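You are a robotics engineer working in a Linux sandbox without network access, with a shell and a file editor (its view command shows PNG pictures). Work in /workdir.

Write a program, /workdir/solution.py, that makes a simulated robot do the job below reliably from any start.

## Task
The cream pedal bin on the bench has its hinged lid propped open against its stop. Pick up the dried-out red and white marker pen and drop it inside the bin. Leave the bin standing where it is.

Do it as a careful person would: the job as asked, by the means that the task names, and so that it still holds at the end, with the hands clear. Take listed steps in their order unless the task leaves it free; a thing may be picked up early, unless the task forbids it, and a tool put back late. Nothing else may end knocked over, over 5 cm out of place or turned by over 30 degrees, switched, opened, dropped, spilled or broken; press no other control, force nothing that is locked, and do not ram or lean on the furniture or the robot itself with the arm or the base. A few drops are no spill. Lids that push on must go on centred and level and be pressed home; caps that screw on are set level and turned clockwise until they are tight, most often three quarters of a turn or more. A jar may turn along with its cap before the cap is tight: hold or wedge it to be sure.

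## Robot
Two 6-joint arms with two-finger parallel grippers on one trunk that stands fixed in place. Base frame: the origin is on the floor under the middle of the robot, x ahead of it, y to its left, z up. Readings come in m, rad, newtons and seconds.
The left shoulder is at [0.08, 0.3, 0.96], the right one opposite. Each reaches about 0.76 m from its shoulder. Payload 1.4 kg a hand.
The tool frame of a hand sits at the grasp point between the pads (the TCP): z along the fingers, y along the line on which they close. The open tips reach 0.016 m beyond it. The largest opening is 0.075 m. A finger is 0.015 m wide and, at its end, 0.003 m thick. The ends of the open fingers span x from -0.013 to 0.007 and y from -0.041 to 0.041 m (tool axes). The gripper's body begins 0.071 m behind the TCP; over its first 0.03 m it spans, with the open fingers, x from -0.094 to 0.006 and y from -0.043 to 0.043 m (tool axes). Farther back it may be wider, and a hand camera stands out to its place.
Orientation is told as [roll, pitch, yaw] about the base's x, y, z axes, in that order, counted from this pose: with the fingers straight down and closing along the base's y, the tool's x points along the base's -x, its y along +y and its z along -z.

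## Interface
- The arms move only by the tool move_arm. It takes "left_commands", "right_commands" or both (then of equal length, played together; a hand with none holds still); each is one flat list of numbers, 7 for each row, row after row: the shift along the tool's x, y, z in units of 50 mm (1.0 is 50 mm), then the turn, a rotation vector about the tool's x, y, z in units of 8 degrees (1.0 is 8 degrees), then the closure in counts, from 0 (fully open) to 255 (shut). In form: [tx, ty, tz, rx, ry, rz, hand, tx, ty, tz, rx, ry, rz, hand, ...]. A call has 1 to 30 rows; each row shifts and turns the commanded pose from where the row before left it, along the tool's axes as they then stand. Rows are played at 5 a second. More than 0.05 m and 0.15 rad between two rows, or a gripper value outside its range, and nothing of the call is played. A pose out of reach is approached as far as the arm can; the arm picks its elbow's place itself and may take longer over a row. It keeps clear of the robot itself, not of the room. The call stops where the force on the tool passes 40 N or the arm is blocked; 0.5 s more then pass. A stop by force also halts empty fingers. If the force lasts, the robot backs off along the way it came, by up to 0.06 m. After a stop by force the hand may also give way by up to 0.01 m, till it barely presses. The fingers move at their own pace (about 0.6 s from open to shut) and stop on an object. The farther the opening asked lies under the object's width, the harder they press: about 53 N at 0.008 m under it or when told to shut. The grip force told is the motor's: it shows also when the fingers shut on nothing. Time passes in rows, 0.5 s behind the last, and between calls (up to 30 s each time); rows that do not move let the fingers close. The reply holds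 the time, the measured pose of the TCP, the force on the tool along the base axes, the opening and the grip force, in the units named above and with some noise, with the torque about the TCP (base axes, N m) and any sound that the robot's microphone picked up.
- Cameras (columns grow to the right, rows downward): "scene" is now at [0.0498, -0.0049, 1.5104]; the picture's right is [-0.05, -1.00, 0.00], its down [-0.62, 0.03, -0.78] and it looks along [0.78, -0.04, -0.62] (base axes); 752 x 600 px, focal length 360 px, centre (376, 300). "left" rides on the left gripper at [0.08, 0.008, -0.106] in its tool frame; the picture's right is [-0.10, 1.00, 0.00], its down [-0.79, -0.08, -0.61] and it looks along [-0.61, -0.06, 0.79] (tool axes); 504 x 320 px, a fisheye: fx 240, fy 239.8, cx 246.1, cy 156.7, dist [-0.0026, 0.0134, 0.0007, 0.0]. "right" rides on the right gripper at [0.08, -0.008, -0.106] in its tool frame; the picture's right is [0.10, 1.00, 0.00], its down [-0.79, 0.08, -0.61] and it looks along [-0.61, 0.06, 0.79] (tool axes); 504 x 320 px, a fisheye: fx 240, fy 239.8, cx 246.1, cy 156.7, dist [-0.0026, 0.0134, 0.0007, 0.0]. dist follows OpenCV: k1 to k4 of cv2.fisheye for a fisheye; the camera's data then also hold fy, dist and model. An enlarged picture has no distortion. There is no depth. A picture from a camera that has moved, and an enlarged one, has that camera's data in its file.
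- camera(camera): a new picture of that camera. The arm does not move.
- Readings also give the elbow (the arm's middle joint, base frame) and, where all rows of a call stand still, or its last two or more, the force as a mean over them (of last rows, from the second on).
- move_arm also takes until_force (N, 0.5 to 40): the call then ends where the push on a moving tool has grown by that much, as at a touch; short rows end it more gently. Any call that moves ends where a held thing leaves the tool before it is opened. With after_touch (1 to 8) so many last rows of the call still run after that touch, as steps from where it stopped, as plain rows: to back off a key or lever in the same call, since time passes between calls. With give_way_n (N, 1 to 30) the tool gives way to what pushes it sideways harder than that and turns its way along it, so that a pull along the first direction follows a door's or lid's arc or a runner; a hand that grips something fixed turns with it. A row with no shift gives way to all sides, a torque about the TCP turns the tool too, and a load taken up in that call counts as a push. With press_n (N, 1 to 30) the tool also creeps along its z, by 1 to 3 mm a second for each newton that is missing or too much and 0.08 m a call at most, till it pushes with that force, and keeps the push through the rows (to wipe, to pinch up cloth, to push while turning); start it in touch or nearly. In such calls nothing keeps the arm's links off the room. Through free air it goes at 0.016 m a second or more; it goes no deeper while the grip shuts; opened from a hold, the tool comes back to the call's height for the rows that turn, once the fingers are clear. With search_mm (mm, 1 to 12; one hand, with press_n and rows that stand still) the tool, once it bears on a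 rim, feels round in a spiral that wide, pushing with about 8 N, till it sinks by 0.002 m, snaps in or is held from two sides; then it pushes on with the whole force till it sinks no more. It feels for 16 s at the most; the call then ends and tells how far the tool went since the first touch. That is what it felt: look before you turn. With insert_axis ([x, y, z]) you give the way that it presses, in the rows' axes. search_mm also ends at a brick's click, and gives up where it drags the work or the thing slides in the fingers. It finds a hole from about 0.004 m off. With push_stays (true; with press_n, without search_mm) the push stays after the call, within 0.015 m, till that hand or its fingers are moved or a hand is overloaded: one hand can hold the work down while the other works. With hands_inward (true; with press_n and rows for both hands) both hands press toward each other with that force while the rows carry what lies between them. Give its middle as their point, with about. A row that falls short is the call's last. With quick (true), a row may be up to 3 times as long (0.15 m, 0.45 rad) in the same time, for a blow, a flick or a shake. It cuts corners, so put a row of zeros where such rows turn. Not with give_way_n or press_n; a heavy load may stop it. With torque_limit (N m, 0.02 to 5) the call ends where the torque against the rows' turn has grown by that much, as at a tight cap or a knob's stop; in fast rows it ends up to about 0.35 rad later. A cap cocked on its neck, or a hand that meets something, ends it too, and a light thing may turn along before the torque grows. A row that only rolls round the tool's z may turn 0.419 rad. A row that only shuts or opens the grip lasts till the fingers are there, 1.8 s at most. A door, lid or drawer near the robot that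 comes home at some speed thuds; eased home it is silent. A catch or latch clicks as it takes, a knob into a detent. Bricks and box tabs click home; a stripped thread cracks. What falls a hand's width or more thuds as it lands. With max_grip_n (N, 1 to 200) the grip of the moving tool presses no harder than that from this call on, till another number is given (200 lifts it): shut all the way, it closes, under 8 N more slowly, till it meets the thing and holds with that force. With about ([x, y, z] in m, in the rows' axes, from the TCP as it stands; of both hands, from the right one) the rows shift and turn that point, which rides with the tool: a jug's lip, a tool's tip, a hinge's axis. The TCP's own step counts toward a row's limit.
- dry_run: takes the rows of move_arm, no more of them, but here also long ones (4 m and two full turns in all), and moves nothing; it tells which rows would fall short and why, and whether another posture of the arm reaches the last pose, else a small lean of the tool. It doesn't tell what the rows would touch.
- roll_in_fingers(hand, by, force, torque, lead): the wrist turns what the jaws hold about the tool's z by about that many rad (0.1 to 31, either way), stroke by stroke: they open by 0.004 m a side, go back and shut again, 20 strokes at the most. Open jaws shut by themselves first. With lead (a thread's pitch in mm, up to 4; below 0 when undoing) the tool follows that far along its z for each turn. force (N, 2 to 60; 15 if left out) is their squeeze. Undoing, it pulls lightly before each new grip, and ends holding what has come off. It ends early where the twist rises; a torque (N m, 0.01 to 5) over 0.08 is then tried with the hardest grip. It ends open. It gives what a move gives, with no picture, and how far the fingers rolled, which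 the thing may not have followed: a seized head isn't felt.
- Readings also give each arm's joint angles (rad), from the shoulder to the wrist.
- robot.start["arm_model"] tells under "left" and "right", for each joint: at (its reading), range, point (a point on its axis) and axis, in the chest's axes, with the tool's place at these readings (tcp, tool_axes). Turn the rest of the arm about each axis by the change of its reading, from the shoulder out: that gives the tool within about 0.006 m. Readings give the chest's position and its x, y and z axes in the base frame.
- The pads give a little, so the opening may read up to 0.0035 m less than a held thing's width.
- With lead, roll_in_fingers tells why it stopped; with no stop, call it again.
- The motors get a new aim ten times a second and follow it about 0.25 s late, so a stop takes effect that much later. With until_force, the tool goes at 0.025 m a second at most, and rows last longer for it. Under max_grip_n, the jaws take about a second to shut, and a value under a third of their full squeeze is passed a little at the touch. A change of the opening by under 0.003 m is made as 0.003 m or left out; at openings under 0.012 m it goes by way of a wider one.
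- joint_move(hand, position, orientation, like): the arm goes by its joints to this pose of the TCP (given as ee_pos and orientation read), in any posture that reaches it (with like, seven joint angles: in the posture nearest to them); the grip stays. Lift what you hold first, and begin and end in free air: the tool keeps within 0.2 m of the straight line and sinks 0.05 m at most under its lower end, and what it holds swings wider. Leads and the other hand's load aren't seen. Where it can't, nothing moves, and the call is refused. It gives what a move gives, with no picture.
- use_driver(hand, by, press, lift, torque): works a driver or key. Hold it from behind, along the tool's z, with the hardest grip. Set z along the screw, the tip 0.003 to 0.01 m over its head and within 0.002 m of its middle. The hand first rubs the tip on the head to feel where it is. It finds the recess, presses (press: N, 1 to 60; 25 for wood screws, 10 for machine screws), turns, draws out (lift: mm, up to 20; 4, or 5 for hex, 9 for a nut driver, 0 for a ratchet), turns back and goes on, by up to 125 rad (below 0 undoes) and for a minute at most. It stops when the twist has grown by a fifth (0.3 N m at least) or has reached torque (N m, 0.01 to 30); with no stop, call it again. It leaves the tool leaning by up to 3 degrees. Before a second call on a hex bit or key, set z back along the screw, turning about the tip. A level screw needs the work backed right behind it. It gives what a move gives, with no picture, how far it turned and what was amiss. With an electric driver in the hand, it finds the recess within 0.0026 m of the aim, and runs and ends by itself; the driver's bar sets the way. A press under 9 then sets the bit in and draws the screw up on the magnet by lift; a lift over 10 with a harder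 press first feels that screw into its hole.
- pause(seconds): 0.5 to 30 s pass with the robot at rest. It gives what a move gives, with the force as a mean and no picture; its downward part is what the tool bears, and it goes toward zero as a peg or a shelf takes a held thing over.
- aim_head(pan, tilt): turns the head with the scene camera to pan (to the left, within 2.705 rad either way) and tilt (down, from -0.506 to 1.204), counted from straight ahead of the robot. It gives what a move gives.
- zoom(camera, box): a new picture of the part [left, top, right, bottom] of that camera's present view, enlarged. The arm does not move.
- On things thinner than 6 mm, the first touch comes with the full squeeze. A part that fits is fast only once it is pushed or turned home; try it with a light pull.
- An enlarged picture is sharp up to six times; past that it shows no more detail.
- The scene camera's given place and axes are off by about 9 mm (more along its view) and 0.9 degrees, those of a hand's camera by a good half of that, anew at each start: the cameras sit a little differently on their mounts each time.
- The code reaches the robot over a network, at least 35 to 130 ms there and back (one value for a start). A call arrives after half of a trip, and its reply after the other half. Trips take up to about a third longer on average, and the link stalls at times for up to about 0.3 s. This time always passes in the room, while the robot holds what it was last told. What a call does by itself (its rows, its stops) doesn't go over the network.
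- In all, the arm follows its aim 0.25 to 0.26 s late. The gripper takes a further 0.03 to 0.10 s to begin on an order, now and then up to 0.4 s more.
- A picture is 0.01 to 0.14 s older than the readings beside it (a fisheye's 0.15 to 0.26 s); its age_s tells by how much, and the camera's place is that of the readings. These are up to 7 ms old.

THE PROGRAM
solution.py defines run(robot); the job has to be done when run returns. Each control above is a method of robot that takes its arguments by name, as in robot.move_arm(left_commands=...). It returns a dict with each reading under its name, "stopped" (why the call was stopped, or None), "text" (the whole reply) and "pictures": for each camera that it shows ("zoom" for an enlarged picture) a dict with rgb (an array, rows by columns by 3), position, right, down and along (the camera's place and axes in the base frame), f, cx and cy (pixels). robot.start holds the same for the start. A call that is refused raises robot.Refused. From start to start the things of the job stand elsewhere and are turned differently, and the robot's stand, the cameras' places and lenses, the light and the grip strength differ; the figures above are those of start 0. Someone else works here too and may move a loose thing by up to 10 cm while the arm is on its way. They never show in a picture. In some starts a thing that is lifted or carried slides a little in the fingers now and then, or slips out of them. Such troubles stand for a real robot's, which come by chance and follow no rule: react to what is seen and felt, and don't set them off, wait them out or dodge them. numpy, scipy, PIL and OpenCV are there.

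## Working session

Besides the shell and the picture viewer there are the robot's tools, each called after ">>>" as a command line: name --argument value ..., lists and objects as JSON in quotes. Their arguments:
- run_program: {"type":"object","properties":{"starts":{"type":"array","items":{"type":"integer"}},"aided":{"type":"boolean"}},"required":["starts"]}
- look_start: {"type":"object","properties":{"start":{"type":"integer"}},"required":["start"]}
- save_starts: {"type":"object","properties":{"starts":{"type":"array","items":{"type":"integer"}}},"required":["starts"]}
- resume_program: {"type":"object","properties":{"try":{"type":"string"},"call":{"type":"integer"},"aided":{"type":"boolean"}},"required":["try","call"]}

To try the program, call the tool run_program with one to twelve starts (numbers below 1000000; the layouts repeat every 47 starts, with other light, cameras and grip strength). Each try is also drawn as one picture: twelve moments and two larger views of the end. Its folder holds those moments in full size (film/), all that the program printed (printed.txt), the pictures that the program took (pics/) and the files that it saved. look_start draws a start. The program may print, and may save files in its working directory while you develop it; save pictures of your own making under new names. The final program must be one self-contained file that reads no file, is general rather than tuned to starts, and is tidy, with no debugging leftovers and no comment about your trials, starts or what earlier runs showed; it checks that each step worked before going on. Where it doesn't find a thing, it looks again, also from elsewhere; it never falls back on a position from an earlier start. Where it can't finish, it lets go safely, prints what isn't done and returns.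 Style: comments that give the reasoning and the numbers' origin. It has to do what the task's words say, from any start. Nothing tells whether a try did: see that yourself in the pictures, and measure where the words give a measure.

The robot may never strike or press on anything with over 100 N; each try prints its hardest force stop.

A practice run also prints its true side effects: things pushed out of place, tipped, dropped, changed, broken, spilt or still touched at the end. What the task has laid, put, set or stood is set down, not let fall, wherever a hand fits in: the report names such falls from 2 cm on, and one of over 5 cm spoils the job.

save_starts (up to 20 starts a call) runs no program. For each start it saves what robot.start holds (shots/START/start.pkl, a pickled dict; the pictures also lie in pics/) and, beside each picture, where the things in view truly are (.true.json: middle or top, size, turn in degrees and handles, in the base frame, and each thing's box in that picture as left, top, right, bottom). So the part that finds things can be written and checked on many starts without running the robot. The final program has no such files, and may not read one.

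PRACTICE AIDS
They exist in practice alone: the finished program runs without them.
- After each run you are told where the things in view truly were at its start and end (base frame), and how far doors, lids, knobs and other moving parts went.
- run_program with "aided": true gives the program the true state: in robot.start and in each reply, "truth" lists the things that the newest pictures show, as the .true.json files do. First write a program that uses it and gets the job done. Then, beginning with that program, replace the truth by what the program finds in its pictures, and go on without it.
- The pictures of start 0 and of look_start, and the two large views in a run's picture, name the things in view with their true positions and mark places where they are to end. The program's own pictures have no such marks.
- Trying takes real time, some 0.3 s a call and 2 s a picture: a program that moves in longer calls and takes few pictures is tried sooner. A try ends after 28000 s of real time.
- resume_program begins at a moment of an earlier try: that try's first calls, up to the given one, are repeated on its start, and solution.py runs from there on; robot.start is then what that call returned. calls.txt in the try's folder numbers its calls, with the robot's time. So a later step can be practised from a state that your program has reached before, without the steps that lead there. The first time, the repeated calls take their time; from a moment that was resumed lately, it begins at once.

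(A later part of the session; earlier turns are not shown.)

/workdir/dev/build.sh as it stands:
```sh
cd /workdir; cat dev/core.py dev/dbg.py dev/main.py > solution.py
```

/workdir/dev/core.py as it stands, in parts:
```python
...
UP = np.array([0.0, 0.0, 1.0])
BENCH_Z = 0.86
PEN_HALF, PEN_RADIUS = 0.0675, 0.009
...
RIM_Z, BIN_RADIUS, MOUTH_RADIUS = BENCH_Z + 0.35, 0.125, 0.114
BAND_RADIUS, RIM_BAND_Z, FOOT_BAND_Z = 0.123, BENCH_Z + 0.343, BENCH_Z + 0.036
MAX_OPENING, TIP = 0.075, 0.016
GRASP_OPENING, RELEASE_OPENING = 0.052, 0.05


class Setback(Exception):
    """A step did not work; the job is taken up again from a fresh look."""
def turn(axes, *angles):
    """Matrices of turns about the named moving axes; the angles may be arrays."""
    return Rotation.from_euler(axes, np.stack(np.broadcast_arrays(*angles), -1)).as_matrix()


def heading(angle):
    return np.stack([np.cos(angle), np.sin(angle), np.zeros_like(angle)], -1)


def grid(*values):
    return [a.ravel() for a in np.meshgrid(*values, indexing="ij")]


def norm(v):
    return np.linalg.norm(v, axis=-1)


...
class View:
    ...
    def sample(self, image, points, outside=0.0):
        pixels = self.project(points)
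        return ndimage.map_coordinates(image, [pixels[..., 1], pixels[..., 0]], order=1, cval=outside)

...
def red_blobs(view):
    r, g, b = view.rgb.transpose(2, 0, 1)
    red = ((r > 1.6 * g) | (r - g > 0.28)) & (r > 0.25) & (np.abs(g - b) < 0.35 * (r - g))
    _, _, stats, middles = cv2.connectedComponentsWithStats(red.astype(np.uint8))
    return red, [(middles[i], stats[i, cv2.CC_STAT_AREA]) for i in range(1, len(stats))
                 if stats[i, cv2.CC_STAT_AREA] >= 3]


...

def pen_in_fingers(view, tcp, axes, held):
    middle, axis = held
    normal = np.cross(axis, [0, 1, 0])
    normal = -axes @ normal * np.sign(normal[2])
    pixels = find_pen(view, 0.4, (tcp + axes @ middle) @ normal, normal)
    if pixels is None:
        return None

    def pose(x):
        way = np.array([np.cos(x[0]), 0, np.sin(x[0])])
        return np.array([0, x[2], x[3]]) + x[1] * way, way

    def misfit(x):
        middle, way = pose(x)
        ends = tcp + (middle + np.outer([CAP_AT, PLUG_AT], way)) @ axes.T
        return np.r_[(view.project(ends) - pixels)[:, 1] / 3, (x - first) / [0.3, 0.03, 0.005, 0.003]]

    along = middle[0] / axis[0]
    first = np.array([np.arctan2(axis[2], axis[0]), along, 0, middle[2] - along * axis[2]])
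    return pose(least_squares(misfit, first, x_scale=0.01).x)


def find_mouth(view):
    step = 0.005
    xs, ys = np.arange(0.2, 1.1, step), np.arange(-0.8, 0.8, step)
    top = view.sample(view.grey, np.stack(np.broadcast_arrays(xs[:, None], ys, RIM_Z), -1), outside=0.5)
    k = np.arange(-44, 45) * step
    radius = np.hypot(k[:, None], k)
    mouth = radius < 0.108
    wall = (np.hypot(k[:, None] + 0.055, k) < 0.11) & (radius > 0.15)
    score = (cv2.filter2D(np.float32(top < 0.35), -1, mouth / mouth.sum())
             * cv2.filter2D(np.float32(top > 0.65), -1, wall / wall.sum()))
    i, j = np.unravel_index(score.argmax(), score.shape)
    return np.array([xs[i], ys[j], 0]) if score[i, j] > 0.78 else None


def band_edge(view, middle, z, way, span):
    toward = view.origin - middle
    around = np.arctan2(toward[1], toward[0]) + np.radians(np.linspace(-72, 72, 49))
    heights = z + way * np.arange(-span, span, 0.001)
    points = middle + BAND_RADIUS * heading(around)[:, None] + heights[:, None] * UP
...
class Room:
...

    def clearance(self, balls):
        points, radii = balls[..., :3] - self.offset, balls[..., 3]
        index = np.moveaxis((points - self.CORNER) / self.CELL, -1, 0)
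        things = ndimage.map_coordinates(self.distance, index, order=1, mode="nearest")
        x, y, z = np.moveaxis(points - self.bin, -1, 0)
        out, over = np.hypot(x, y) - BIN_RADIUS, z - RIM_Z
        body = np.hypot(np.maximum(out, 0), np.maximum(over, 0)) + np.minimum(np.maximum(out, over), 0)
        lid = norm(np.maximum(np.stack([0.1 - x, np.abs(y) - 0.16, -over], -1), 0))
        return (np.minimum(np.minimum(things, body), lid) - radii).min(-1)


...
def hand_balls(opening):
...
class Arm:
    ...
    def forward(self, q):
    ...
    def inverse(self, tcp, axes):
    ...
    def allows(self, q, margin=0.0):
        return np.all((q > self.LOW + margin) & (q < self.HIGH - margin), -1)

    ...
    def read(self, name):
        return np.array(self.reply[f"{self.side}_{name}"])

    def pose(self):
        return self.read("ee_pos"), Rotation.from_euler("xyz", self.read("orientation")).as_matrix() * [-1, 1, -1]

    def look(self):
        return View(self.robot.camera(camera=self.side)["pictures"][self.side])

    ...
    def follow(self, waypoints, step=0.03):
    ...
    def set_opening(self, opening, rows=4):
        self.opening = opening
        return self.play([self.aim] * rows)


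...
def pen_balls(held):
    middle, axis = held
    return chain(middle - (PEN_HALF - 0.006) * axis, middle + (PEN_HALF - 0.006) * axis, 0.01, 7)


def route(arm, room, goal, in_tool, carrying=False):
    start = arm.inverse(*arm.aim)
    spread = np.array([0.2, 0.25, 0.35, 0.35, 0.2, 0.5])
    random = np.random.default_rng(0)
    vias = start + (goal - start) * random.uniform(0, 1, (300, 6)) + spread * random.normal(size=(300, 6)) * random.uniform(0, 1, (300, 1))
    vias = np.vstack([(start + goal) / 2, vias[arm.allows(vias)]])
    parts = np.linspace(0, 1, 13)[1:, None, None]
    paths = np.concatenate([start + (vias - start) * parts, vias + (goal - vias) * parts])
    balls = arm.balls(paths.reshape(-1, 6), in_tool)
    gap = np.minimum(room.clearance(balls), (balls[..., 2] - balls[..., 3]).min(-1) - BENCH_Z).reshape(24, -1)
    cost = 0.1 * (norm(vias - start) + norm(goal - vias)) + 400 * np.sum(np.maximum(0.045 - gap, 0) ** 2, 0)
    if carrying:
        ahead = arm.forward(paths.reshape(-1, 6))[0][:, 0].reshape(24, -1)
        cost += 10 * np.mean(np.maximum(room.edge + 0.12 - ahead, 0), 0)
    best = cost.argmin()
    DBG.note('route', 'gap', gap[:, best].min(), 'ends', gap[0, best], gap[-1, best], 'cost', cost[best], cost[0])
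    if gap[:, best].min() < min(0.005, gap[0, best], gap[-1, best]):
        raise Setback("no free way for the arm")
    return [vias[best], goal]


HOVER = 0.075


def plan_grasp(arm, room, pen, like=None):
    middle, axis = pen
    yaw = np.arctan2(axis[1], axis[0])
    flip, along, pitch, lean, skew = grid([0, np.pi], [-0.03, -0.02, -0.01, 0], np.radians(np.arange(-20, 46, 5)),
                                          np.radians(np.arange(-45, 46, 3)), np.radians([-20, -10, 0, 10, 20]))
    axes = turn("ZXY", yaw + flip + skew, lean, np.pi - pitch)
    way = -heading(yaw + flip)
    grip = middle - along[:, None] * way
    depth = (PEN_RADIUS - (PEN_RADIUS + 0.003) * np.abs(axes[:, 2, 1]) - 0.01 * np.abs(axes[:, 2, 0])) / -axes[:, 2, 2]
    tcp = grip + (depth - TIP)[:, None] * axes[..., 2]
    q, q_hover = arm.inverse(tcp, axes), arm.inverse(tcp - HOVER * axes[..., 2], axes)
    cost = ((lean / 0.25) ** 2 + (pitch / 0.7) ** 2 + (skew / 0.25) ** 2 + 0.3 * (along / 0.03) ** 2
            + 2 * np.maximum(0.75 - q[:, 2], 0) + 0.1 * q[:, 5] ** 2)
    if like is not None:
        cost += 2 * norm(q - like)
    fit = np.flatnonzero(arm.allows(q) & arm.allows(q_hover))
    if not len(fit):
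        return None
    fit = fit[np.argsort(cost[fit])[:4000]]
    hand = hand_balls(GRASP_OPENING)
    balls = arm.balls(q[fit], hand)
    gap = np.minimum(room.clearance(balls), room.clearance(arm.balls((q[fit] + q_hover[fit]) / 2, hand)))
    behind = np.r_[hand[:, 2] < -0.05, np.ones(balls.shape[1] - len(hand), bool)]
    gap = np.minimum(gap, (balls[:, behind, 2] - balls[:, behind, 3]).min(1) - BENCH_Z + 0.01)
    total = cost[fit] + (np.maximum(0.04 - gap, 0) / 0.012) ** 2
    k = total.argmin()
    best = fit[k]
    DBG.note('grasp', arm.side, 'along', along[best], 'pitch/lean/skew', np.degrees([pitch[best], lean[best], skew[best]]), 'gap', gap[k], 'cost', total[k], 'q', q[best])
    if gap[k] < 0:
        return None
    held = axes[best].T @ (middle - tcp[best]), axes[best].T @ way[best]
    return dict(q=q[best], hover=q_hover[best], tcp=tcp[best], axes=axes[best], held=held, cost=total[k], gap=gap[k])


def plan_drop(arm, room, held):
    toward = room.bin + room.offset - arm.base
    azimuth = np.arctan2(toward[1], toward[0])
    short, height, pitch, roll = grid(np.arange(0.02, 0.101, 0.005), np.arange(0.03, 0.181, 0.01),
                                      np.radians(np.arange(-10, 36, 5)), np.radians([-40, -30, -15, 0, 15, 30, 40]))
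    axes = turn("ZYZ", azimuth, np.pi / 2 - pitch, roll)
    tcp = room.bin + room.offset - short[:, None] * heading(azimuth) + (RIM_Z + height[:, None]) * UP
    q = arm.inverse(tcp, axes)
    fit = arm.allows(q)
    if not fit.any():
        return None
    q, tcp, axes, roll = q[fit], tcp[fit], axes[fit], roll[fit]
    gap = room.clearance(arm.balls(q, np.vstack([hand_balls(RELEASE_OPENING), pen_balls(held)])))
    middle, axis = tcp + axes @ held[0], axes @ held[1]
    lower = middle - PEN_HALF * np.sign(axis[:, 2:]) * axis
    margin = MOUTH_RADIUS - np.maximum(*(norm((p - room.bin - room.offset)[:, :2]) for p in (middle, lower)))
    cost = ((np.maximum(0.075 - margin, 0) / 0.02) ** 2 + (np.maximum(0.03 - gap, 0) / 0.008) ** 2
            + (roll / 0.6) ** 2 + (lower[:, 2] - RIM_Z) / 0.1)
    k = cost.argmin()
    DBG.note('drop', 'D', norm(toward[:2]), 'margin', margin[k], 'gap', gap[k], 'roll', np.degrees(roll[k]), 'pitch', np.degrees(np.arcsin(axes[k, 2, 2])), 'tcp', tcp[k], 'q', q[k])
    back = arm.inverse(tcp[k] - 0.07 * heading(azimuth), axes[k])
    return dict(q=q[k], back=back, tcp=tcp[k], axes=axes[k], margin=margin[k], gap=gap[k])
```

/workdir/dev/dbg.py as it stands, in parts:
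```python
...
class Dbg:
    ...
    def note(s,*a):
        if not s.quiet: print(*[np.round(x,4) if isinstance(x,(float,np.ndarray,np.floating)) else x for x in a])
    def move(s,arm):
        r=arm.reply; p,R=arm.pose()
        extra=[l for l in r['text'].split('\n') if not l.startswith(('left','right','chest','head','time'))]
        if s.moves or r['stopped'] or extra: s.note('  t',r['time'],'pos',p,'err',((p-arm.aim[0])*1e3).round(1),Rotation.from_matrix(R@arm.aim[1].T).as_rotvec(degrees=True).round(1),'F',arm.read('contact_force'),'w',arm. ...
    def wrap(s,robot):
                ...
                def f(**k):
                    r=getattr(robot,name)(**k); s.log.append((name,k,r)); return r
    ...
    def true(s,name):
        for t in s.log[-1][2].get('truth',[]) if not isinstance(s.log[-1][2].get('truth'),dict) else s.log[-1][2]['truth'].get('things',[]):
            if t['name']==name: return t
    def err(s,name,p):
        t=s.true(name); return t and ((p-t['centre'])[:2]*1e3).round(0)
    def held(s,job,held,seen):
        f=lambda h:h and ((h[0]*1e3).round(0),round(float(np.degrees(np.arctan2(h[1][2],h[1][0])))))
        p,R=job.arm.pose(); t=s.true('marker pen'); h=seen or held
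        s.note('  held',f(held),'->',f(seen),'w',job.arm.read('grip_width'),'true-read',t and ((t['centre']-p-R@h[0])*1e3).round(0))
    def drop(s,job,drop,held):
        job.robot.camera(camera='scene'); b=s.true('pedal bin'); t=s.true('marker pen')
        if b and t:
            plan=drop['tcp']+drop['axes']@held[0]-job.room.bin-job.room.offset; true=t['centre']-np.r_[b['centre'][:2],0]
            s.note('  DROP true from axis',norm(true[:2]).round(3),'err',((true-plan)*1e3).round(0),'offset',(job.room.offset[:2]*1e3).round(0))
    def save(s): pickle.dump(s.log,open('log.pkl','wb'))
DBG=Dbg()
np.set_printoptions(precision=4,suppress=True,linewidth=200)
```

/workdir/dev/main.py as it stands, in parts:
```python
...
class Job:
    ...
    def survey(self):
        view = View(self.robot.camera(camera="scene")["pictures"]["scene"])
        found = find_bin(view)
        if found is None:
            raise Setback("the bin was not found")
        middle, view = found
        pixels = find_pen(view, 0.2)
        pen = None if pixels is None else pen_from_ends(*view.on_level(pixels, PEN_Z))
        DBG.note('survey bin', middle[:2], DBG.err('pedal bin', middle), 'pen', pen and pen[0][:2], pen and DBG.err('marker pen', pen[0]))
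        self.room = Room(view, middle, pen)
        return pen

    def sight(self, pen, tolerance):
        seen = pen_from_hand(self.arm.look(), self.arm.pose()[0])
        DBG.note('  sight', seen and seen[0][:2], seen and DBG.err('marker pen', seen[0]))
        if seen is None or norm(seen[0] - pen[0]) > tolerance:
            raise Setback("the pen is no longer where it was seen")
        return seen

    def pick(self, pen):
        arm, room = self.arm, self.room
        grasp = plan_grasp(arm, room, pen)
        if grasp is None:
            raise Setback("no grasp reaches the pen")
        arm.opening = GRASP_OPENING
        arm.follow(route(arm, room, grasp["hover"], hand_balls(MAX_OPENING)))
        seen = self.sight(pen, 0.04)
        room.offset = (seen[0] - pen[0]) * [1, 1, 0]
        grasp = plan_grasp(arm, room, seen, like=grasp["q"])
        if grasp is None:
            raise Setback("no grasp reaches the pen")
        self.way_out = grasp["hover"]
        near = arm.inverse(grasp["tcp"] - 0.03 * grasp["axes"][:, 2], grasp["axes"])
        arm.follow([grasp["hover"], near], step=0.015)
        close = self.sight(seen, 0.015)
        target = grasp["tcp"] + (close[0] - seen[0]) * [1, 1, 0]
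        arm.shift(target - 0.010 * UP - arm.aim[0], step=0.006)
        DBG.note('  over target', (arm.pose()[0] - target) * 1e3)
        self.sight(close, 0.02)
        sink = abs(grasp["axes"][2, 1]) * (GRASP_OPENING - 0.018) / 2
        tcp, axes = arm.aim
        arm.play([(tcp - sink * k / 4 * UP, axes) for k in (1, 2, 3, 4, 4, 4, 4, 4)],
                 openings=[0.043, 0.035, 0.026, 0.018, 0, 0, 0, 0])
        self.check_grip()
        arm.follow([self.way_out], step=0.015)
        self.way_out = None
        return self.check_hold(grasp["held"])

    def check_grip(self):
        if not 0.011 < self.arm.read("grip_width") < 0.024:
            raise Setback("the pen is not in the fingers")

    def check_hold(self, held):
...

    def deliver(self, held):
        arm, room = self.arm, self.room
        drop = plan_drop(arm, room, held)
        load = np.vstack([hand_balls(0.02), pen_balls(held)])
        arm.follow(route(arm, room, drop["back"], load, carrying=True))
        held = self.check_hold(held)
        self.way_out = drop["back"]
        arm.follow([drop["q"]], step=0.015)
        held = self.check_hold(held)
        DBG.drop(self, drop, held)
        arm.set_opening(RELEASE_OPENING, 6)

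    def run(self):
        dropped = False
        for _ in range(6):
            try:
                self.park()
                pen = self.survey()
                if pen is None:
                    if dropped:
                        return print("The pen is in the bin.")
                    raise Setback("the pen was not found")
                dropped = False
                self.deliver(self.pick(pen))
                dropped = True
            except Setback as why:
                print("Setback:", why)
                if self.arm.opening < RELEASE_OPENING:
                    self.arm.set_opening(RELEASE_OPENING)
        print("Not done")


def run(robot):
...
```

```bash
cd /workdir && python - <<'EOF'
import pickle
log=pickle.load(open('runs/009_start4/log.pkl','rb'))
for n,k,r in log[-6:-4]: print(n,[x for x in r.keys()])
print(log[-5][2]['text'][-200:])
print({k:v for k,v in log[17][2]['pictures']['left'].items() if k!='rgb'})
print([t for t in log[0][2]['truth'] if 'bin' in t['name'] or 'pen' in t['name']])
EOF
python - <<'EOF'
s=open('/workdir/dev/core.py').read()
a=s.index('def pen_in_fingers'); b=s.index('def find_mouth')
s=s[:a]+'''def pen_in_fingers(view, tcp, axes, held):
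    middle, axis = held
    down = axis * np.sign(axis[0])
    face = np.cross(down, [0, 1, 0])
    red = cv2.morphologyEx(np.uint8(red_blobs(view)[0]), cv2.MORPH_OPEN, np.ones((3, 3)))
    slides = np.arange(-0.03, 0.06, 0.001)
    edge = middle + (PEN_HALF + slides[:, None]) * down + 0.8 * PEN_RADIUS * face
    across = np.outer([-0.004, 0, 0.004], [0, 1, 0])[:, None]
    covered = view.sample(np.float32(red), tcp + (edge + across) @ axes.T).max(0) > 0.5
    if covered.sum() < 5:
        return None
    return middle + slides[covered].max() * down, axis


def rim_from_hand(view, expected):
    toward = expected - view.origin
    bearings = np.arctan2(toward[1], toward[0]) + np.radians(np.arange(-65, 65, 0.25))
    slopes = np.arange(-0.15, 0.6, 0.005)
    rays = heading(bearings)[:, None] + slopes[:, None] * UP
    grey = view.sample(view.grey, view.origin + rays, outside=np.nan)
    grey[rays @ view.axes[:, 2] < np.cos(np.radians(60)) * norm(rays)] = np.nan
    dark = ndimage.binary_opening(grey < 0.5 * np.nanmedian(grey), np.ones((5, 5)))
    DBG.pano = grey, dark
    columns = np.flatnonzero(dark.any(1))
    if len(columns) < 100 or columns[0] < 8 or columns[-1] >= len(bearings) - 8:
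        return None
    ends = []
    for column, outward in ((columns[0], -1), (columns[-1], 1)):
        row = round(np.flatnonzero(dark[column]).mean())
        if np.isnan(grey[column + 6 * outward, max(row - 6, 0):row + 7]).any():
            return None
        ends.append((bearings[column], slopes[row]))
    (right, slope_right), (left, slope_left) = ends
    half = (left - right) / 2
    middle = view.origin + BIN_RADIUS / np.sin(half) * heading((left + right) / 2)
    middle[2] += BIN_RADIUS / np.tan(half) * (slope_left + slope_right) / 2 - (RIM_BAND_Z + RIM_Z) / 2
    return middle


'''+s[b:]

s=s.replace('''    def clearance(self, balls):''','''    def clearance(self, balls, hollow=False):''')
s=s.replace('''        out, over = np.hypot(x, y) - BIN_RADIUS, z - RIM_Z
''','''        out, over = np.hypot(x, y) - BIN_RADIUS, z - RIM_Z
        if hollow:
            out = np.maximum(out, MOUTH_RADIUS - np.hypot(x, y))
''')

a=s.index('def route('); b=s.index('HOVER = ')
s=s[:a]+'''def route(arm, room, goal, in_tool, carrying=False):
    start = arm.inverse(*arm.aim)
    spread = np.array([0.2, 0.25, 0.35, 0.35, 0.2, 0.5])
    random = np.random.default_rng(0)
    parts = np.linspace(0, 1, 13)[1:, None, None]
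    via = (start + goal) / 2
    for scale in (1, 0.5, 0.25):
        noise = (goal - start) * random.uniform(-0.5, 0.5, (150, 6)) + spread * random.normal(size=(150, 6))
        vias = np.clip(np.vstack([via, via + scale * noise]), arm.LOW, arm.HIGH)
        paths = np.concatenate([start + (vias - start) * parts, vias + (goal - vias) * parts]).reshape(-1, 6)
        balls = arm.balls(paths, in_tool)
        gap = np.minimum(room.clearance(balls), (balls[..., 2] - balls[..., 3]).min(-1) - BENCH_Z).reshape(24, -1)
        tcp = arm.forward(paths)[0].reshape(24, -1, 3)
        cost = (0.05 * (norm(vias - start) + norm(goal - vias)) + 0.5 * norm(np.diff(tcp, axis=0)).sum(0)
                + 400 * np.sum(np.maximum(0.045 - gap, 0) ** 2, 0))
        if carrying:
            cost += 10 * np.mean(np.maximum(room.edge + 0.12 - tcp[..., 0], 0), 0)
        best = cost.argmin()
        via = vias[best]
    if gap[:, best].min() < 0.025: DBG.note('route', 'gap', gap[:, best].min(), 'ends', gap[0, best], gap[-1, best], 'cost', cost[best])
    if gap[:, best].min() < min(0.005, gap[0, best], gap[-1, best]):
        raise Setback("no free way for the arm")
    return [via, goal]


'''+s[b:]

s=s.replace("0.3 * (along / 0.03) ** 2","0.8 * (along / 0.03 + 1) ** 2")
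s=s.replace('''    held = axes[best].T @ (middle - tcp[best]), axes[best].T @ way[best]
''','''    aligned = axes[best].T @ heading(yaw + skew[best])
    held = axes[best].T @ (grip[best] - tcp[best]) + along[best] * aligned * np.sign(aligned[0]), aligned
''')
s=s.replace('''    DBG.note('grasp', arm.side, 'along', along[best], 'pitch/lean/skew', np.degrees([pitch[best], lean[best], skew[best]]), 'gap', gap[k], 'cost', total[k], 'q', q[best])''',
'''    if like is not None or gap[k] < 0.02: DBG.note('grasp', arm.side, 'along', along[best], 'p/l/s', np.degrees([pitch[best], lean[best], skew[best]]), 'gap', gap[k].round(3), 'cost', total[k].round(1))''')

a=s.index('def plan_drop(')
s=s[:a]+'''def plan_crossing(arm, room, held):
    toward = room.bin + room.offset - arm.base
    azimuth = np.arctan2(toward[1], toward[0])
    load = np.vstack([hand_balls(0.02), pen_balls(held)])
    for pitch in np.radians(np.arange(0, 36, 2.5)):
        axes = turn("ZY", azimuth, np.pi / 2 - pitch)
        hanging = pen_balls(held)[:, :3] @ axes[2]
        tcp = room.bin + room.offset - (0.195 + axes @ HAND_CAMERA @ heading(azimuth)) * heading(azimuth)
        tcp[2] = RIM_Z + 0.03 - hanging.min()
        over = arm.inverse(tcp, axes)
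        if arm.allows(over):
            beside = over + [arm.outward * 0.22 / norm((tcp - arm.base)[:2]), 0, 0, 0, 0, 0]
            return beside, over, load
    raise Setback("the bin is out of reach")


def plan_drop(arm, room, held, leeway):
    axis_of_bin = room.bin + room.offset
    toward = axis_of_bin - arm.base
    azimuth = np.arctan2(toward[1], toward[0])
    short, height, pitch, roll = grid(np.arange(0.02, 0.101, 0.005), np.arange(0.02, 0.101, 0.005),
                                      np.radians(np.arange(-10, 31, 2.5)), np.radians([-20, 0, 20]))
    axes = turn("ZYZ", azimuth, np.pi / 2 - pitch, roll)
    tcp = axis_of_bin - short[:, None] * heading(azimuth) + (RIM_Z + height[:, None]) * UP
    q = arm.inverse(tcp, axes)
    fit = arm.allows(q)
    if not fit.any():
        raise Setback("the bin is out of reach")
    q, tcp, axes, roll = q[fit], tcp[fit], axes[fit], roll[fit]
    load, start = np.vstack([hand_balls(RELEASE_OPENING), pen_balls(held)]), arm.inverse(*arm.aim)
    gap = np.min([room.clearance(arm.balls(start + part * (q - start), load), hollow=True) for part in (0.5, 0.75, 1)], 0)
    middle, axis = tcp + axes @ held[0], axes @ held[1]
    lower = middle - PEN_HALF * np.sign(axis[:, 2:]) * axis
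    margin = MOUTH_RADIUS - np.maximum(*(norm((p - axis_of_bin)[:, :2]) for p in (middle, lower)))
    above = middle[:, 2] - axis_of_bin[2] - RIM_Z
    cost = ((np.maximum(0.065 - margin, 0) / 0.02) ** 2 + (np.maximum(leeway - gap, 0) / 0.005) ** 2
            + (roll / 0.6) ** 2 + (above / 0.08) ** 2)
    k = cost.argmin()
    DBG.note('drop D', norm(toward[:2]).round(3), 'margin', margin[k].round(3), 'gap', gap[k].round(3), 'above', above[k].round(3), 'roll/pitch', np.degrees([roll[k], np.arcsin(axes[k, 2, 2])]))
    if margin[k] < PEN_RADIUS + 0.005 or gap[k] < 0.005:
        raise Setback("the pen cannot be brought well over the bin's mouth")
    return dict(q=q[k], tcp=tcp[k], axes=axes[k])
'''
s=s.replace("GRASP_OPENING, RELEASE_OPENING = 0.052, 0.05\n","GRASP_OPENING, RELEASE_OPENING = 0.052, 0.05\nHAND_CAMERA = np.array([0.08, 0, -0.106])\n")
open('/workdir/dev/core.py','w').write(s)

s=open('/workdir/dev/main.py').read()
s=s.replace('''        return self.check_hold(grasp["held"])''','''        self.check_grip()
        return grasp["held"]''')
a=s.index('    def deliver'); b=s.index('    def run(self)')
s=s[:a]+'''    def deliver(self, held):
        arm, room = self.arm, self.room
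        beside, over, load = plan_crossing(arm, room, held)
        arm.follow(route(arm, room, beside, load, carrying=True))
        held = self.check_hold(held)
        beside, over, load = plan_crossing(arm, room, held)
        arm.follow([beside, over], step=0.02)
        view = arm.look()
        rim = rim_from_hand(view, room.bin + room.offset)
        DBG.note('  rim', None if rim is None else ((rim - room.bin - room.offset) * 1e3).round(0))
        if rim is not None and norm(rim - room.bin - room.offset) < 0.06:
            room.offset, leeway = rim - room.bin, 0.02
        else:
            leeway = 0.03
        drop = plan_drop(arm, room, held, leeway)
        self.way_out = over
        arm.follow([drop["q"]], step=0.01)
        self.check_grip()
        DBG.drop(self, drop, held)
        arm.set_opening(RELEASE_OPENING, 6)

'''+s[b:]
open('/workdir/dev/main.py','w').write(s)
s=open('/workdir/dev/dbg.py').read()
a=s.index('    def drop('); b=s.index('    def save')
s=s[:a]+'''    def drop(s,job,drop,held):
        if not s.log[0][2].get('truth'): return
        job.arm.look(); t=s.true('marker pen'); b=s.true('pedal bin') or next(x for x in s.log[0][2]['truth'] if x['name']=='pedal bin')
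        if b and t:
            p,R=job.arm.pose(); o=job.room.bin+job.room.offset; az=np.arctan2(*(o-job.arm.base)[1::-1])
            plan=p+R@held[0]-o; true=t['centre']-np.r_[b['centre'][:2],0]; Z=turn('ZY',-az,0)
            s.note('  DROP true r,z',norm(true[:2]).round(3),true[2],'true-est',(Z@(true-plan)*1e3).round(0),'rest',(Z@(p-drop['tcp'])*1e3).round(0))
'''+s[b:]
s=s.replace("""        s.note('  held',f(held),'->',f(seen),""","""        s.note('  held',*f(held),'->',seen and (seen[0][0]*1e3).round(0),""")
s=s.replace("""        if s.moves or r['stopped'] or extra: s.note(""","""        if extra and not r['stopped']: s.note('  ',r['time'],extra)
        if s.moves or r['stopped']: s.note(""")
open('/workdir/dev/dbg.py','w').write(s)
s=open('/workdir/dev/main.py').read()
s=s.replace("""        DBG.note('  sight', seen and seen[0][:2], seen and DBG.err('marker pen', seen[0]))
        if seen is None or norm(seen[0] - pen[0]) > tolerance:
""","""        if seen is None or norm(seen[0] - pen[0]) > tolerance:
            DBG.note('  sight', len(DBG.log) - 1, seen and seen[0][:2], DBG.err('marker pen', pen[0]))
""").replace("""        DBG.note('  over target', (arm.pose()[0] - target) * 1e3)
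""","")
s=s.replace("""DBG.note('survey bin', middle[:2], DBG.err('pedal bin', middle), 'pen', pen and pen[0][:2], pen and DBG.err('marker pen', pen[0]))""","""pen and DBG.note('survey', DBG.err('pedal bin', middle), 'pen', pen[0][:2], DBG.err('marker pen', pen[0]))""")
open('/workdir/dev/main.py','w').write(s)
EOF
sh dev/build.sh; python -c "exec(open('solution.py').read())"
```

```text
camera ['stopped', 'text', 'taken', 'truth', 'pictures']
move_arm ['stopped', 'text', 'time', 'left_ee_pos', 'left_orientation', 'left_contact_force', 'left_mean force', 'left_wrist_torque', 'left_grip_width', 'left_grasp_force', 'left_joint angles', 'left_elbow', 'right_ee_pos', 'right_orientation', 'right_contact_force', 'right_mean force', 'right_wrist_torque', 'right_grip_width', 'right_grasp_force', 'right_joint angles', 'right_elbow', "left joints allow a turn about the tool's z of", 'chest position', 'chest axes', 'head pan, tilt', 'heard', 'truth', 'pictures']
nts allow a turn about the tool's z of: [1.92, -1.92]
chest position: [0.0, -0.0001, 0.9601]
chest axes: [[1.0, 0.0, 0.0], [0.0, 1.0, 0.0], [0.0, 0.0, 1.0]]
head pan, tilt: [-0.133, 0.618]
heard: thud
{'position': array([ 0.4488, -0.0225,  1.2027]), 'right': array([0.6346, 0.7675, 0.0907]), 'down': array([-0.5687,  0.3842,  0.7274]), 'along': array([ 0.5234, -0.5131,  0.6802]), 'f': 240.0, 'cx': 246.1, 'cy': 156.7, 'fy': 239.8, 'dist': array([-0.0026,  0.0134,  0.0007,  0.    ]), 'model': 'fisheye', 'age_s': 0.219}
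[{'name': 'marker pen', 'centre': [0.45, 0.083, 0.869], 'size': [0.135, 0.02, 0.018], 'yaw': 66.0, 'tilt': 0, 'foot_top_z': [0.86, 0.878]}, {'name': 'pedal bin', 'centre': [0.571, -0.125, 1.032], 'size': [0.25, 0.25, 0.345], 'yaw': -90.0, 'tilt': 0, 'foot_top_z': [0.86, 1.205]}]
```

>>> run_program --starts '[31,35,27,10]' --aided true

```text
start 31: the program ran to its end; ended at 44 s after 22 calls; force stops 0; side effects: none; picture: runs/015_start31/film.png
truly, at the start (base frame, m): marker pen middle [0.644, 0.1, 0.869], turned 70.0 degrees; pedal bin middle [0.671, -0.175, 1.032], turned -90.0 degrees; pedal middle [0.521, -0.175, 0.899], turned to -0.0 degrees (shut 0.0, open 6.0); rubber stamp middle [0.631, 0.245, 0.899], turned -90.0 degrees; cash drawer middle [0.667, 0.07, 0.749], slid to 0.0 (shut 0.0, open 0.27); left bench cupboard door middle [0.549, -0.391, 0.486], turned to 0.0 degrees (shut 0.0, open 108.0); butter cracker box middle [0.828, 0.307, 0.966], turned 84.0 degrees
truly, at the end (base frame, m): marker pen middle [0.697, -0.171, 0.892], turned 42.0 degrees; pedal bin middle [0.671, -0.175, 1.032], turned -90.0 degrees; pedal middle [0.521, -0.175, 0.899], turned to -0.0 degrees (shut 0.0, open 6.0); left bench cupboard door middle [0.549, -0.391, 0.486], turned to 0.0 degrees (shut 0.0, open 108.0)
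truly, parts that move: pedal turns from 0 (shut) to 6 (open) degrees: -0 at the start, -0 to -0 on the way, -0 at the end; cash drawer slides from 0 (shut) to 270 (open) mm: 0 at the start, 0 to 0 on the way, 0 at the end; left bench cupboard door turns from 0 (shut) to 108 (open) degrees: 0 at the start, 0 to 0 on the way, 0 at the end; flap turns from 0 (shut) to 170 (open) degrees: -0 at the start, -0 to -0 on the way, -0 at the end; flap turns from 0 (shut) to 170 (open) degrees: -0 at the start, -0 to -0 on the way, -0 at the end; flap turns from 0 (shut) to 170 (open) degrees: -0 at the start, -0 to -0 on the way, -0 at the end; flap turns from 0 (shut) to 170 (open) degrees: -0 at the start, -0 to -0 on the way, -0 at the end; void key slides from 0 (shut) to 3 (open) mm: -0 at the start, -0 to -0 on the way, -0 at the end
survey [-2. 14.] pen [0.6439 0.1158] [-0. 16.]
grasp left along -0.03 p/l/s [ 10. -24.   0.] gap 0.046 cost 3.8
  held [-30.  -0.  18.] 170 -> -34.0 w 0.0155 true-read [-11.   4.  10.]
  rim [20. -2. -5.]
drop D 0.79 margin 0.042 gap 0.02 above 0.079 roll/pitch [ 0.  17.5]
  DROP true r,z 0.072 1.295 true-est [ 3. -3.  3.] rest [-2. -3.  3.]
   34.3 ['heard: thud']
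The pen is in the bin.

start 35: the program ran to its end; ended at 42 s after 22 calls; force stops 0; side effects: none; picture: runs/015_start35/film.png
truly, at the start (base frame, m): marker pen middle [0.623, 0.164, 0.869], turned -75.0 degrees; pedal bin middle [0.671, -0.125, 1.032], turned -90.0 degrees; pedal middle [0.521, -0.125, 0.899], turned to -0.0 degrees (shut 0.0, open 6.0); rubber stamp middle [0.631, 0.295, 0.899], turned -90.0 degrees; cash drawer middle [0.667, 0.12, 0.749], slid to 0.0 (shut 0.0, open 0.27); left bench cupboard door middle [0.549, -0.341, 0.486], turned to 0.0 degrees (shut 0.0, open 108.0); butter cracker box middle [0.828, 0.357, 0.966], turned 84.0 degrees
truly, at the end (base frame, m): pedal bin middle [0.671, -0.125, 1.032], turned -90.0 degrees; pedal middle [0.521, -0.125, 0.899], turned to -0.0 degrees (shut 0.0, open 6.0); left bench cupboard door middle [0.549, -0.341, 0.486], turned to 0.0 degrees (shut 0.0, open 108.0); rubber stamp middle [0.631, 0.295, 0.899], turned -90.0 degrees
truly, parts that move: pedal turns from 0 (shut) to 6 (open) degrees: -0 at the start, -0 to -0 on the way, -0 at the end; cash drawer slides from 0 (shut) to 270 (open) mm: 0 at the start, 0 to 0 on the way, 0 at the end; left bench cupboard door turns from 0 (shut) to 108 (open) degrees: 0 at the start, 0 to 0 on the way, 0 at the end; flap turns from 0 (shut) to 170 (open) degrees: -0 at the start, -0 to -0 on the way, -0 at the end; flap turns from 0 (shut) to 170 (open) degrees: -0 at the start, -0 to -0 on the way, -0 at the end; flap turns from 0 (shut) to 170 (open) degrees: -0 at the start, -0 to -0 on the way, -0 at the end; flap turns from 0 (shut) to 170 (open) degrees: -0 at the start, -0 to -0 on the way, -0 at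 the end; flap turns from 0 (shut) to 170 (open) degrees: -0 at the start, -0 to -0 on the way, -0 at the end
survey [8. 1.] pen [0.6341 0.1651] [11.  1.]
grasp left along -0.03 p/l/s [15. 18.  0.] gap 0.035 cost 2.2
  held [-29.  -0.  21.] 165 -> -34.0 w 0.0155 true-read [-2. -1. -3.]
  rim [ 8. -6.  7.]
drop D 0.755 margin 0.054 gap 0.02 above 0.072 roll/pitch [ 0. 10.]
  DROP true r,z 0.045 1.285 true-est [11.  6.  2.] rest [-1.  0.  1.]
   32.8 ['heard: thud']
The pen is in the bin.

start 27: the program ran to its end; ended at 71 s after 28 calls; force stops 0; side effects: none; picture: runs/015_start27/film.png
truly, at the start (base frame, m): marker pen middle [0.512, 0.01, 0.869], turned -2.0 degrees; pedal bin middle [0.543, -0.166, 1.032], turned -98.0 degrees; rubber stamp middle [0.531, 0.245, 0.899], turned -90.0 degrees; pedal middle [0.394, -0.145, 0.899], turned to -0.0 degrees (shut 0.0, open 6.0); cash drawer middle [0.567, 0.07, 0.749], slid to 0.0 (shut 0.0, open 0.27); butter cracker box middle [0.728, 0.307, 0.966], turned 84.0 degrees; flap middle [0.728, 0.307, 1.072], turned to -0.0 degrees (shut 0.0, open 170.0); chicken cracker box middle [0.724, 0.105, 0.927], turned 95.0 degrees; flap middle [0.724, 0.105, 0.994], turned to -0.0 degrees (shut 0.0, open 170.0); saltine cracker box middle [0.766, 0.459, 0.983], turned -89.0 degrees; top bench drawer unit drawer middle [0.658, 0.59, 0.736], slid to 0.0 (shut 0.0, open 0.495); graham cracker box middle [0.818, 0.277, 0.955], turned 94.0 degrees; ink pad lid middle [0.733, -0.275, 0.876], turned to -0.0 degrees (shut 0.0, open 180.0); ink pad middle [0.734, -0.275, 0.865], turned -90.0 degrees; left bench cupboard door middle [0.449, -0.391, 0.486], turned to 0.0 degrees (shut 0.0, open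 108.0); coin middle [0.72, -0.16, 0.861], turned 60.0 degrees
truly, at the end (base frame, m): marker pen middle [0.512, 0.01, 0.869], turned -2.0 degrees; pedal bin middle [0.543, -0.166, 1.032], turned -98.0 degrees; pedal middle [0.394, -0.145, 0.899], turned to -0.0 degrees (shut 0.0, open 6.0); rubber stamp middle [0.531, 0.245, 0.899], turned -90.0 degrees; cash drawer middle [0.567, 0.07, 0.749], slid to 0.0 (shut 0.0, open 0.27); chicken cracker box middle [0.724, 0.105, 0.927], turned 95.0 degrees; flap middle [0.724, 0.105, 0.994], turned to -0.0 degrees (shut 0.0, open 170.0); butter cracker box middle [0.728, 0.307, 0.966], turned 84.0 degrees; left bench cupboard door middle [0.449, -0.391, 0.486], turned to 0.0 degrees (shut 0.0, open 108.0); flap middle [0.728, 0.307, 1.072], turned to -0.0 degrees (shut 0.0, open 170.0)
truly, parts that move: pedal turns from 0 (shut) to 6 (open) degrees: -0 at the start, -0 to -0 on the way, -0 at the end; cash drawer slides from 0 (shut) to 270 (open) mm: 0 at the start, 0 to 0 on the way, 0 at the end; flap turns from 0 (shut) to 170 (open) degrees: -0 at the start, -0 to -0 on the way, -0 at the end; flap turns from 0 (shut) to 170 (open) degrees: -0 at the start, -0 to -0 on the way, -0 at the end; top bench drawer unit drawer slides from 0 (shut) to 495 (open) mm: 0 at the start, 0 to 0 on the way, 0 at the end; ink pad lid turns from 0 (shut) to 180 (open) degrees: -0 at the start, -0 to -0 on the way, -0 at the end; left bench cupboard door turns from 0 (shut) to 108 (open) degrees: 0 at the start, 0 to 0 on the way, 0 at the end; flap turns from 0 (shut) to 170 (open) degrees: -0 at the start, -0 to -0 on the way, -0 at the end
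survey [-11.   1.] pen [0.5051 0.0117] [-7.  2.]
grasp left along -0.03 p/l/s [ 35. -12.   0.] gap 0.03 cost 2.2
  sight 7 [0.4845 0.0223] [-9.  9.]
Setback: the pen is no longer where it was seen
survey [-12.   1.] pen [0.5049 0.0117] [-7.  2.]
  sight 12 None [-7.  2.]
Setback: the pen is no longer where it was seen
survey [-11.   1.] pen [0.5049 0.0117] [-7.  2.]
  sight 16 None [-7.  2.]
Setback: the pen is no longer where it was seen
survey [-11.   1.] pen [0.5051 0.0117] [-7.  2.]
  sight 20 None [-7.  2.]
Setback: the pen is no longer where it was seen
survey [-12.   1.] pen [0.5045 0.0117] [-8.  2.]
  sight 24 None [-8.  2.]
Setback: the pen is no longer where it was seen
survey [-12.   1.] pen [0.504  0.0117] [-8.  2.]
  sight 28 None [-8.  2.]
Setback: the pen is no longer where it was seen
Not done

start 10: the program ran to its end; ended at 54 s after 28 calls; force stops 0; side effects: none; picture: runs/015_start10/film.png
truly, at the start (base frame, m): marker pen middle [0.459, 0.223, 0.869], turned -27.0 degrees; pedal bin middle [0.571, -0.075, 1.032], turned -90.0 degrees; pedal middle [0.421, -0.075, 0.899], turned to -0.0 degrees (shut 0.0, open 6.0); rubber stamp middle [0.531, 0.345, 0.899], turned -90.0 degrees; cash drawer middle [0.567, 0.17, 0.749], slid to 0.0 (shut 0.0, open 0.27); stock card middle [0.775, -0.31, 0.86], turned -93.0 degrees; left bench cupboard door middle [0.449, -0.291, 0.486], turned to 0.0 degrees (shut 0.0, open 108.0); bench scale tare button middle [0.714, -0.555, 0.879], slid to -0.0 (shut 0.0, open 0.002); chicken cracker box middle [0.724, 0.205, 0.927], turned 95.0 degrees; butter cracker box middle [0.728, 0.407, 0.966], turned 84.0 degrees; flap middle [0.724, 0.205, 0.994], turned to -0.0 degrees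 (shut 0.0, open 170.0)
truly, at the end (base frame, m): marker pen middle [0.582, -0.122, 0.892], turned -50.0 degrees; pedal bin middle [0.571, -0.075, 1.032], turned -90.0 degrees; pedal middle [0.421, -0.075, 0.899], turned to -0.0 degrees (shut 0.0, open 6.0); rubber stamp middle [0.531, 0.345, 0.899], turned -90.0 degrees; stock card middle [0.775, -0.31, 0.86], turned -93.0 degrees; left bench cupboard door middle [0.449, -0.291, 0.486], turned to 0.0 degrees (shut 0.0, open 108.0); bench scale tare button middle [0.714, -0.555, 0.879], slid to -0.0 (shut 0.0, open 0.002)
truly, parts that move: pedal turns from 0 (shut) to 6 (open) degrees: -0 at the start, -0 to -0 on the way, -0 at the end; cash drawer slides from 0 (shut) to 270 (open) mm: 0 at the start, 0 to 0 on the way, 0 at the end; left bench cupboard door turns from 0 (shut) to 108 (open) degrees: 0 at the start, 0 to 0 on the way, 0 at the end; bench scale tare button slides from 0 (shut) to 2 (open) mm: -0 at the start, -0 to -0 on the way, -0 at the end; flap turns from 0 (shut) to 170 (open) degrees: -0 at the start, -0 to -0 on the way, -0 at the end; flap turns from 0 (shut) to 170 (open) degrees: -0 at the start, -0 to -0 on the way, -0 at the end; flap turns from 0 (shut) to 170 (open) degrees: -0 at the start, -0 to -0 on the way, -0 at the end; flap turns from 0 (shut) to 170 (open) degrees: -0 at the start, -0 to -0 on the way, -0 at the end
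survey [4. 8.] pen [0.4708 0.2335] [12. 11.]
grasp left along -0.03 p/l/s [0. 0. 0.] gap 0.054 cost 0.3
  sight 7 None [-41. -36.]
Setback: the pen is no longer where it was seen
survey [4. 8.] pen [0.5119 0.2665] [12. 10.]
grasp left along -0.03 p/l/s [ 10.   9. -10.] gap 0.024 cost 3.0
  held [-30.   0.  16.] 170 -> -28.0 w 0.0154 true-read [-2. -6.  0.]
  rim None
drop D 0.628 margin 0.066 gap 0.031 above 0.054 roll/pitch [  0. -10.]
  DROP true r,z 0.034 1.267 true-est [ -3. -14.  -0.] rest [-2. -1.  3.]
   46.0 ['heard: thud']
The pen is in the bin.
```

```bash
cd /workdir && cat > dev/hands.py <<'EOF'
import sys,pickle,cv2,numpy as np
ims=[]
for a in sys.argv[1:]:
    d,*sel=a.split(':'); sel=[int(x) for x in sel[0].split(',')] if sel else None
    for i,(n,k,r) in enumerate(pickle.load(open('runs/'+d.replace('runs/','')+'/log.pkl','rb'))):
        if n=='camera' and k['camera']!='scene' and (sel is None or i in sel):
            im=r['pictures'][k['camera']]['rgb'][:,:,::-1].copy(); cv2.putText(im,d[-14:]+' '+str(i),(5,310),0,0.5,(0,255,0),1); ims.append(im)
while len(ims)%3: ims.append(ims[0]*0)
cv2.imwrite('dev/o.png',np.vstack([np.hstack(ims[k:k+3]) for k in range(0,len(ims),3)]))
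EOF
cat runs/015_start10/calls.txt | tr '\n' ';'; python dev/hands.py 015_start27:5,7,12 015_start10:7,19,20,21,22,23,24 015_start31:15,16,17,18
```

```text
1 2.0 s move_arm;2 5.0 s move_arm;3 5.1 s camera;4 9.4 s move_arm;5 9.5 s camera;6 11.8 s move_arm;7 11.9 s camera;8 13.5 s move_arm;9 17.5 s move_arm;10 17.6 s camera;11 22.7 s move_arm;12 22.7 s camera;13 25.1 s move_arm;14 25.2 s camera;15 27.7 s move_arm;16 27.7 s camera;17 30.2 s move_arm;18 32.4 s move_arm;19 37.2 s move_arm;20 37.3 s camera;21 40.8 s move_arm;22 40.9 s camera;23 44.0 s move_arm;24 44.0 s camera;25 46.0 s move_arm;26 47.6 s move_arm;27 54.0 s move_arm;28 54.1 s camera;
```

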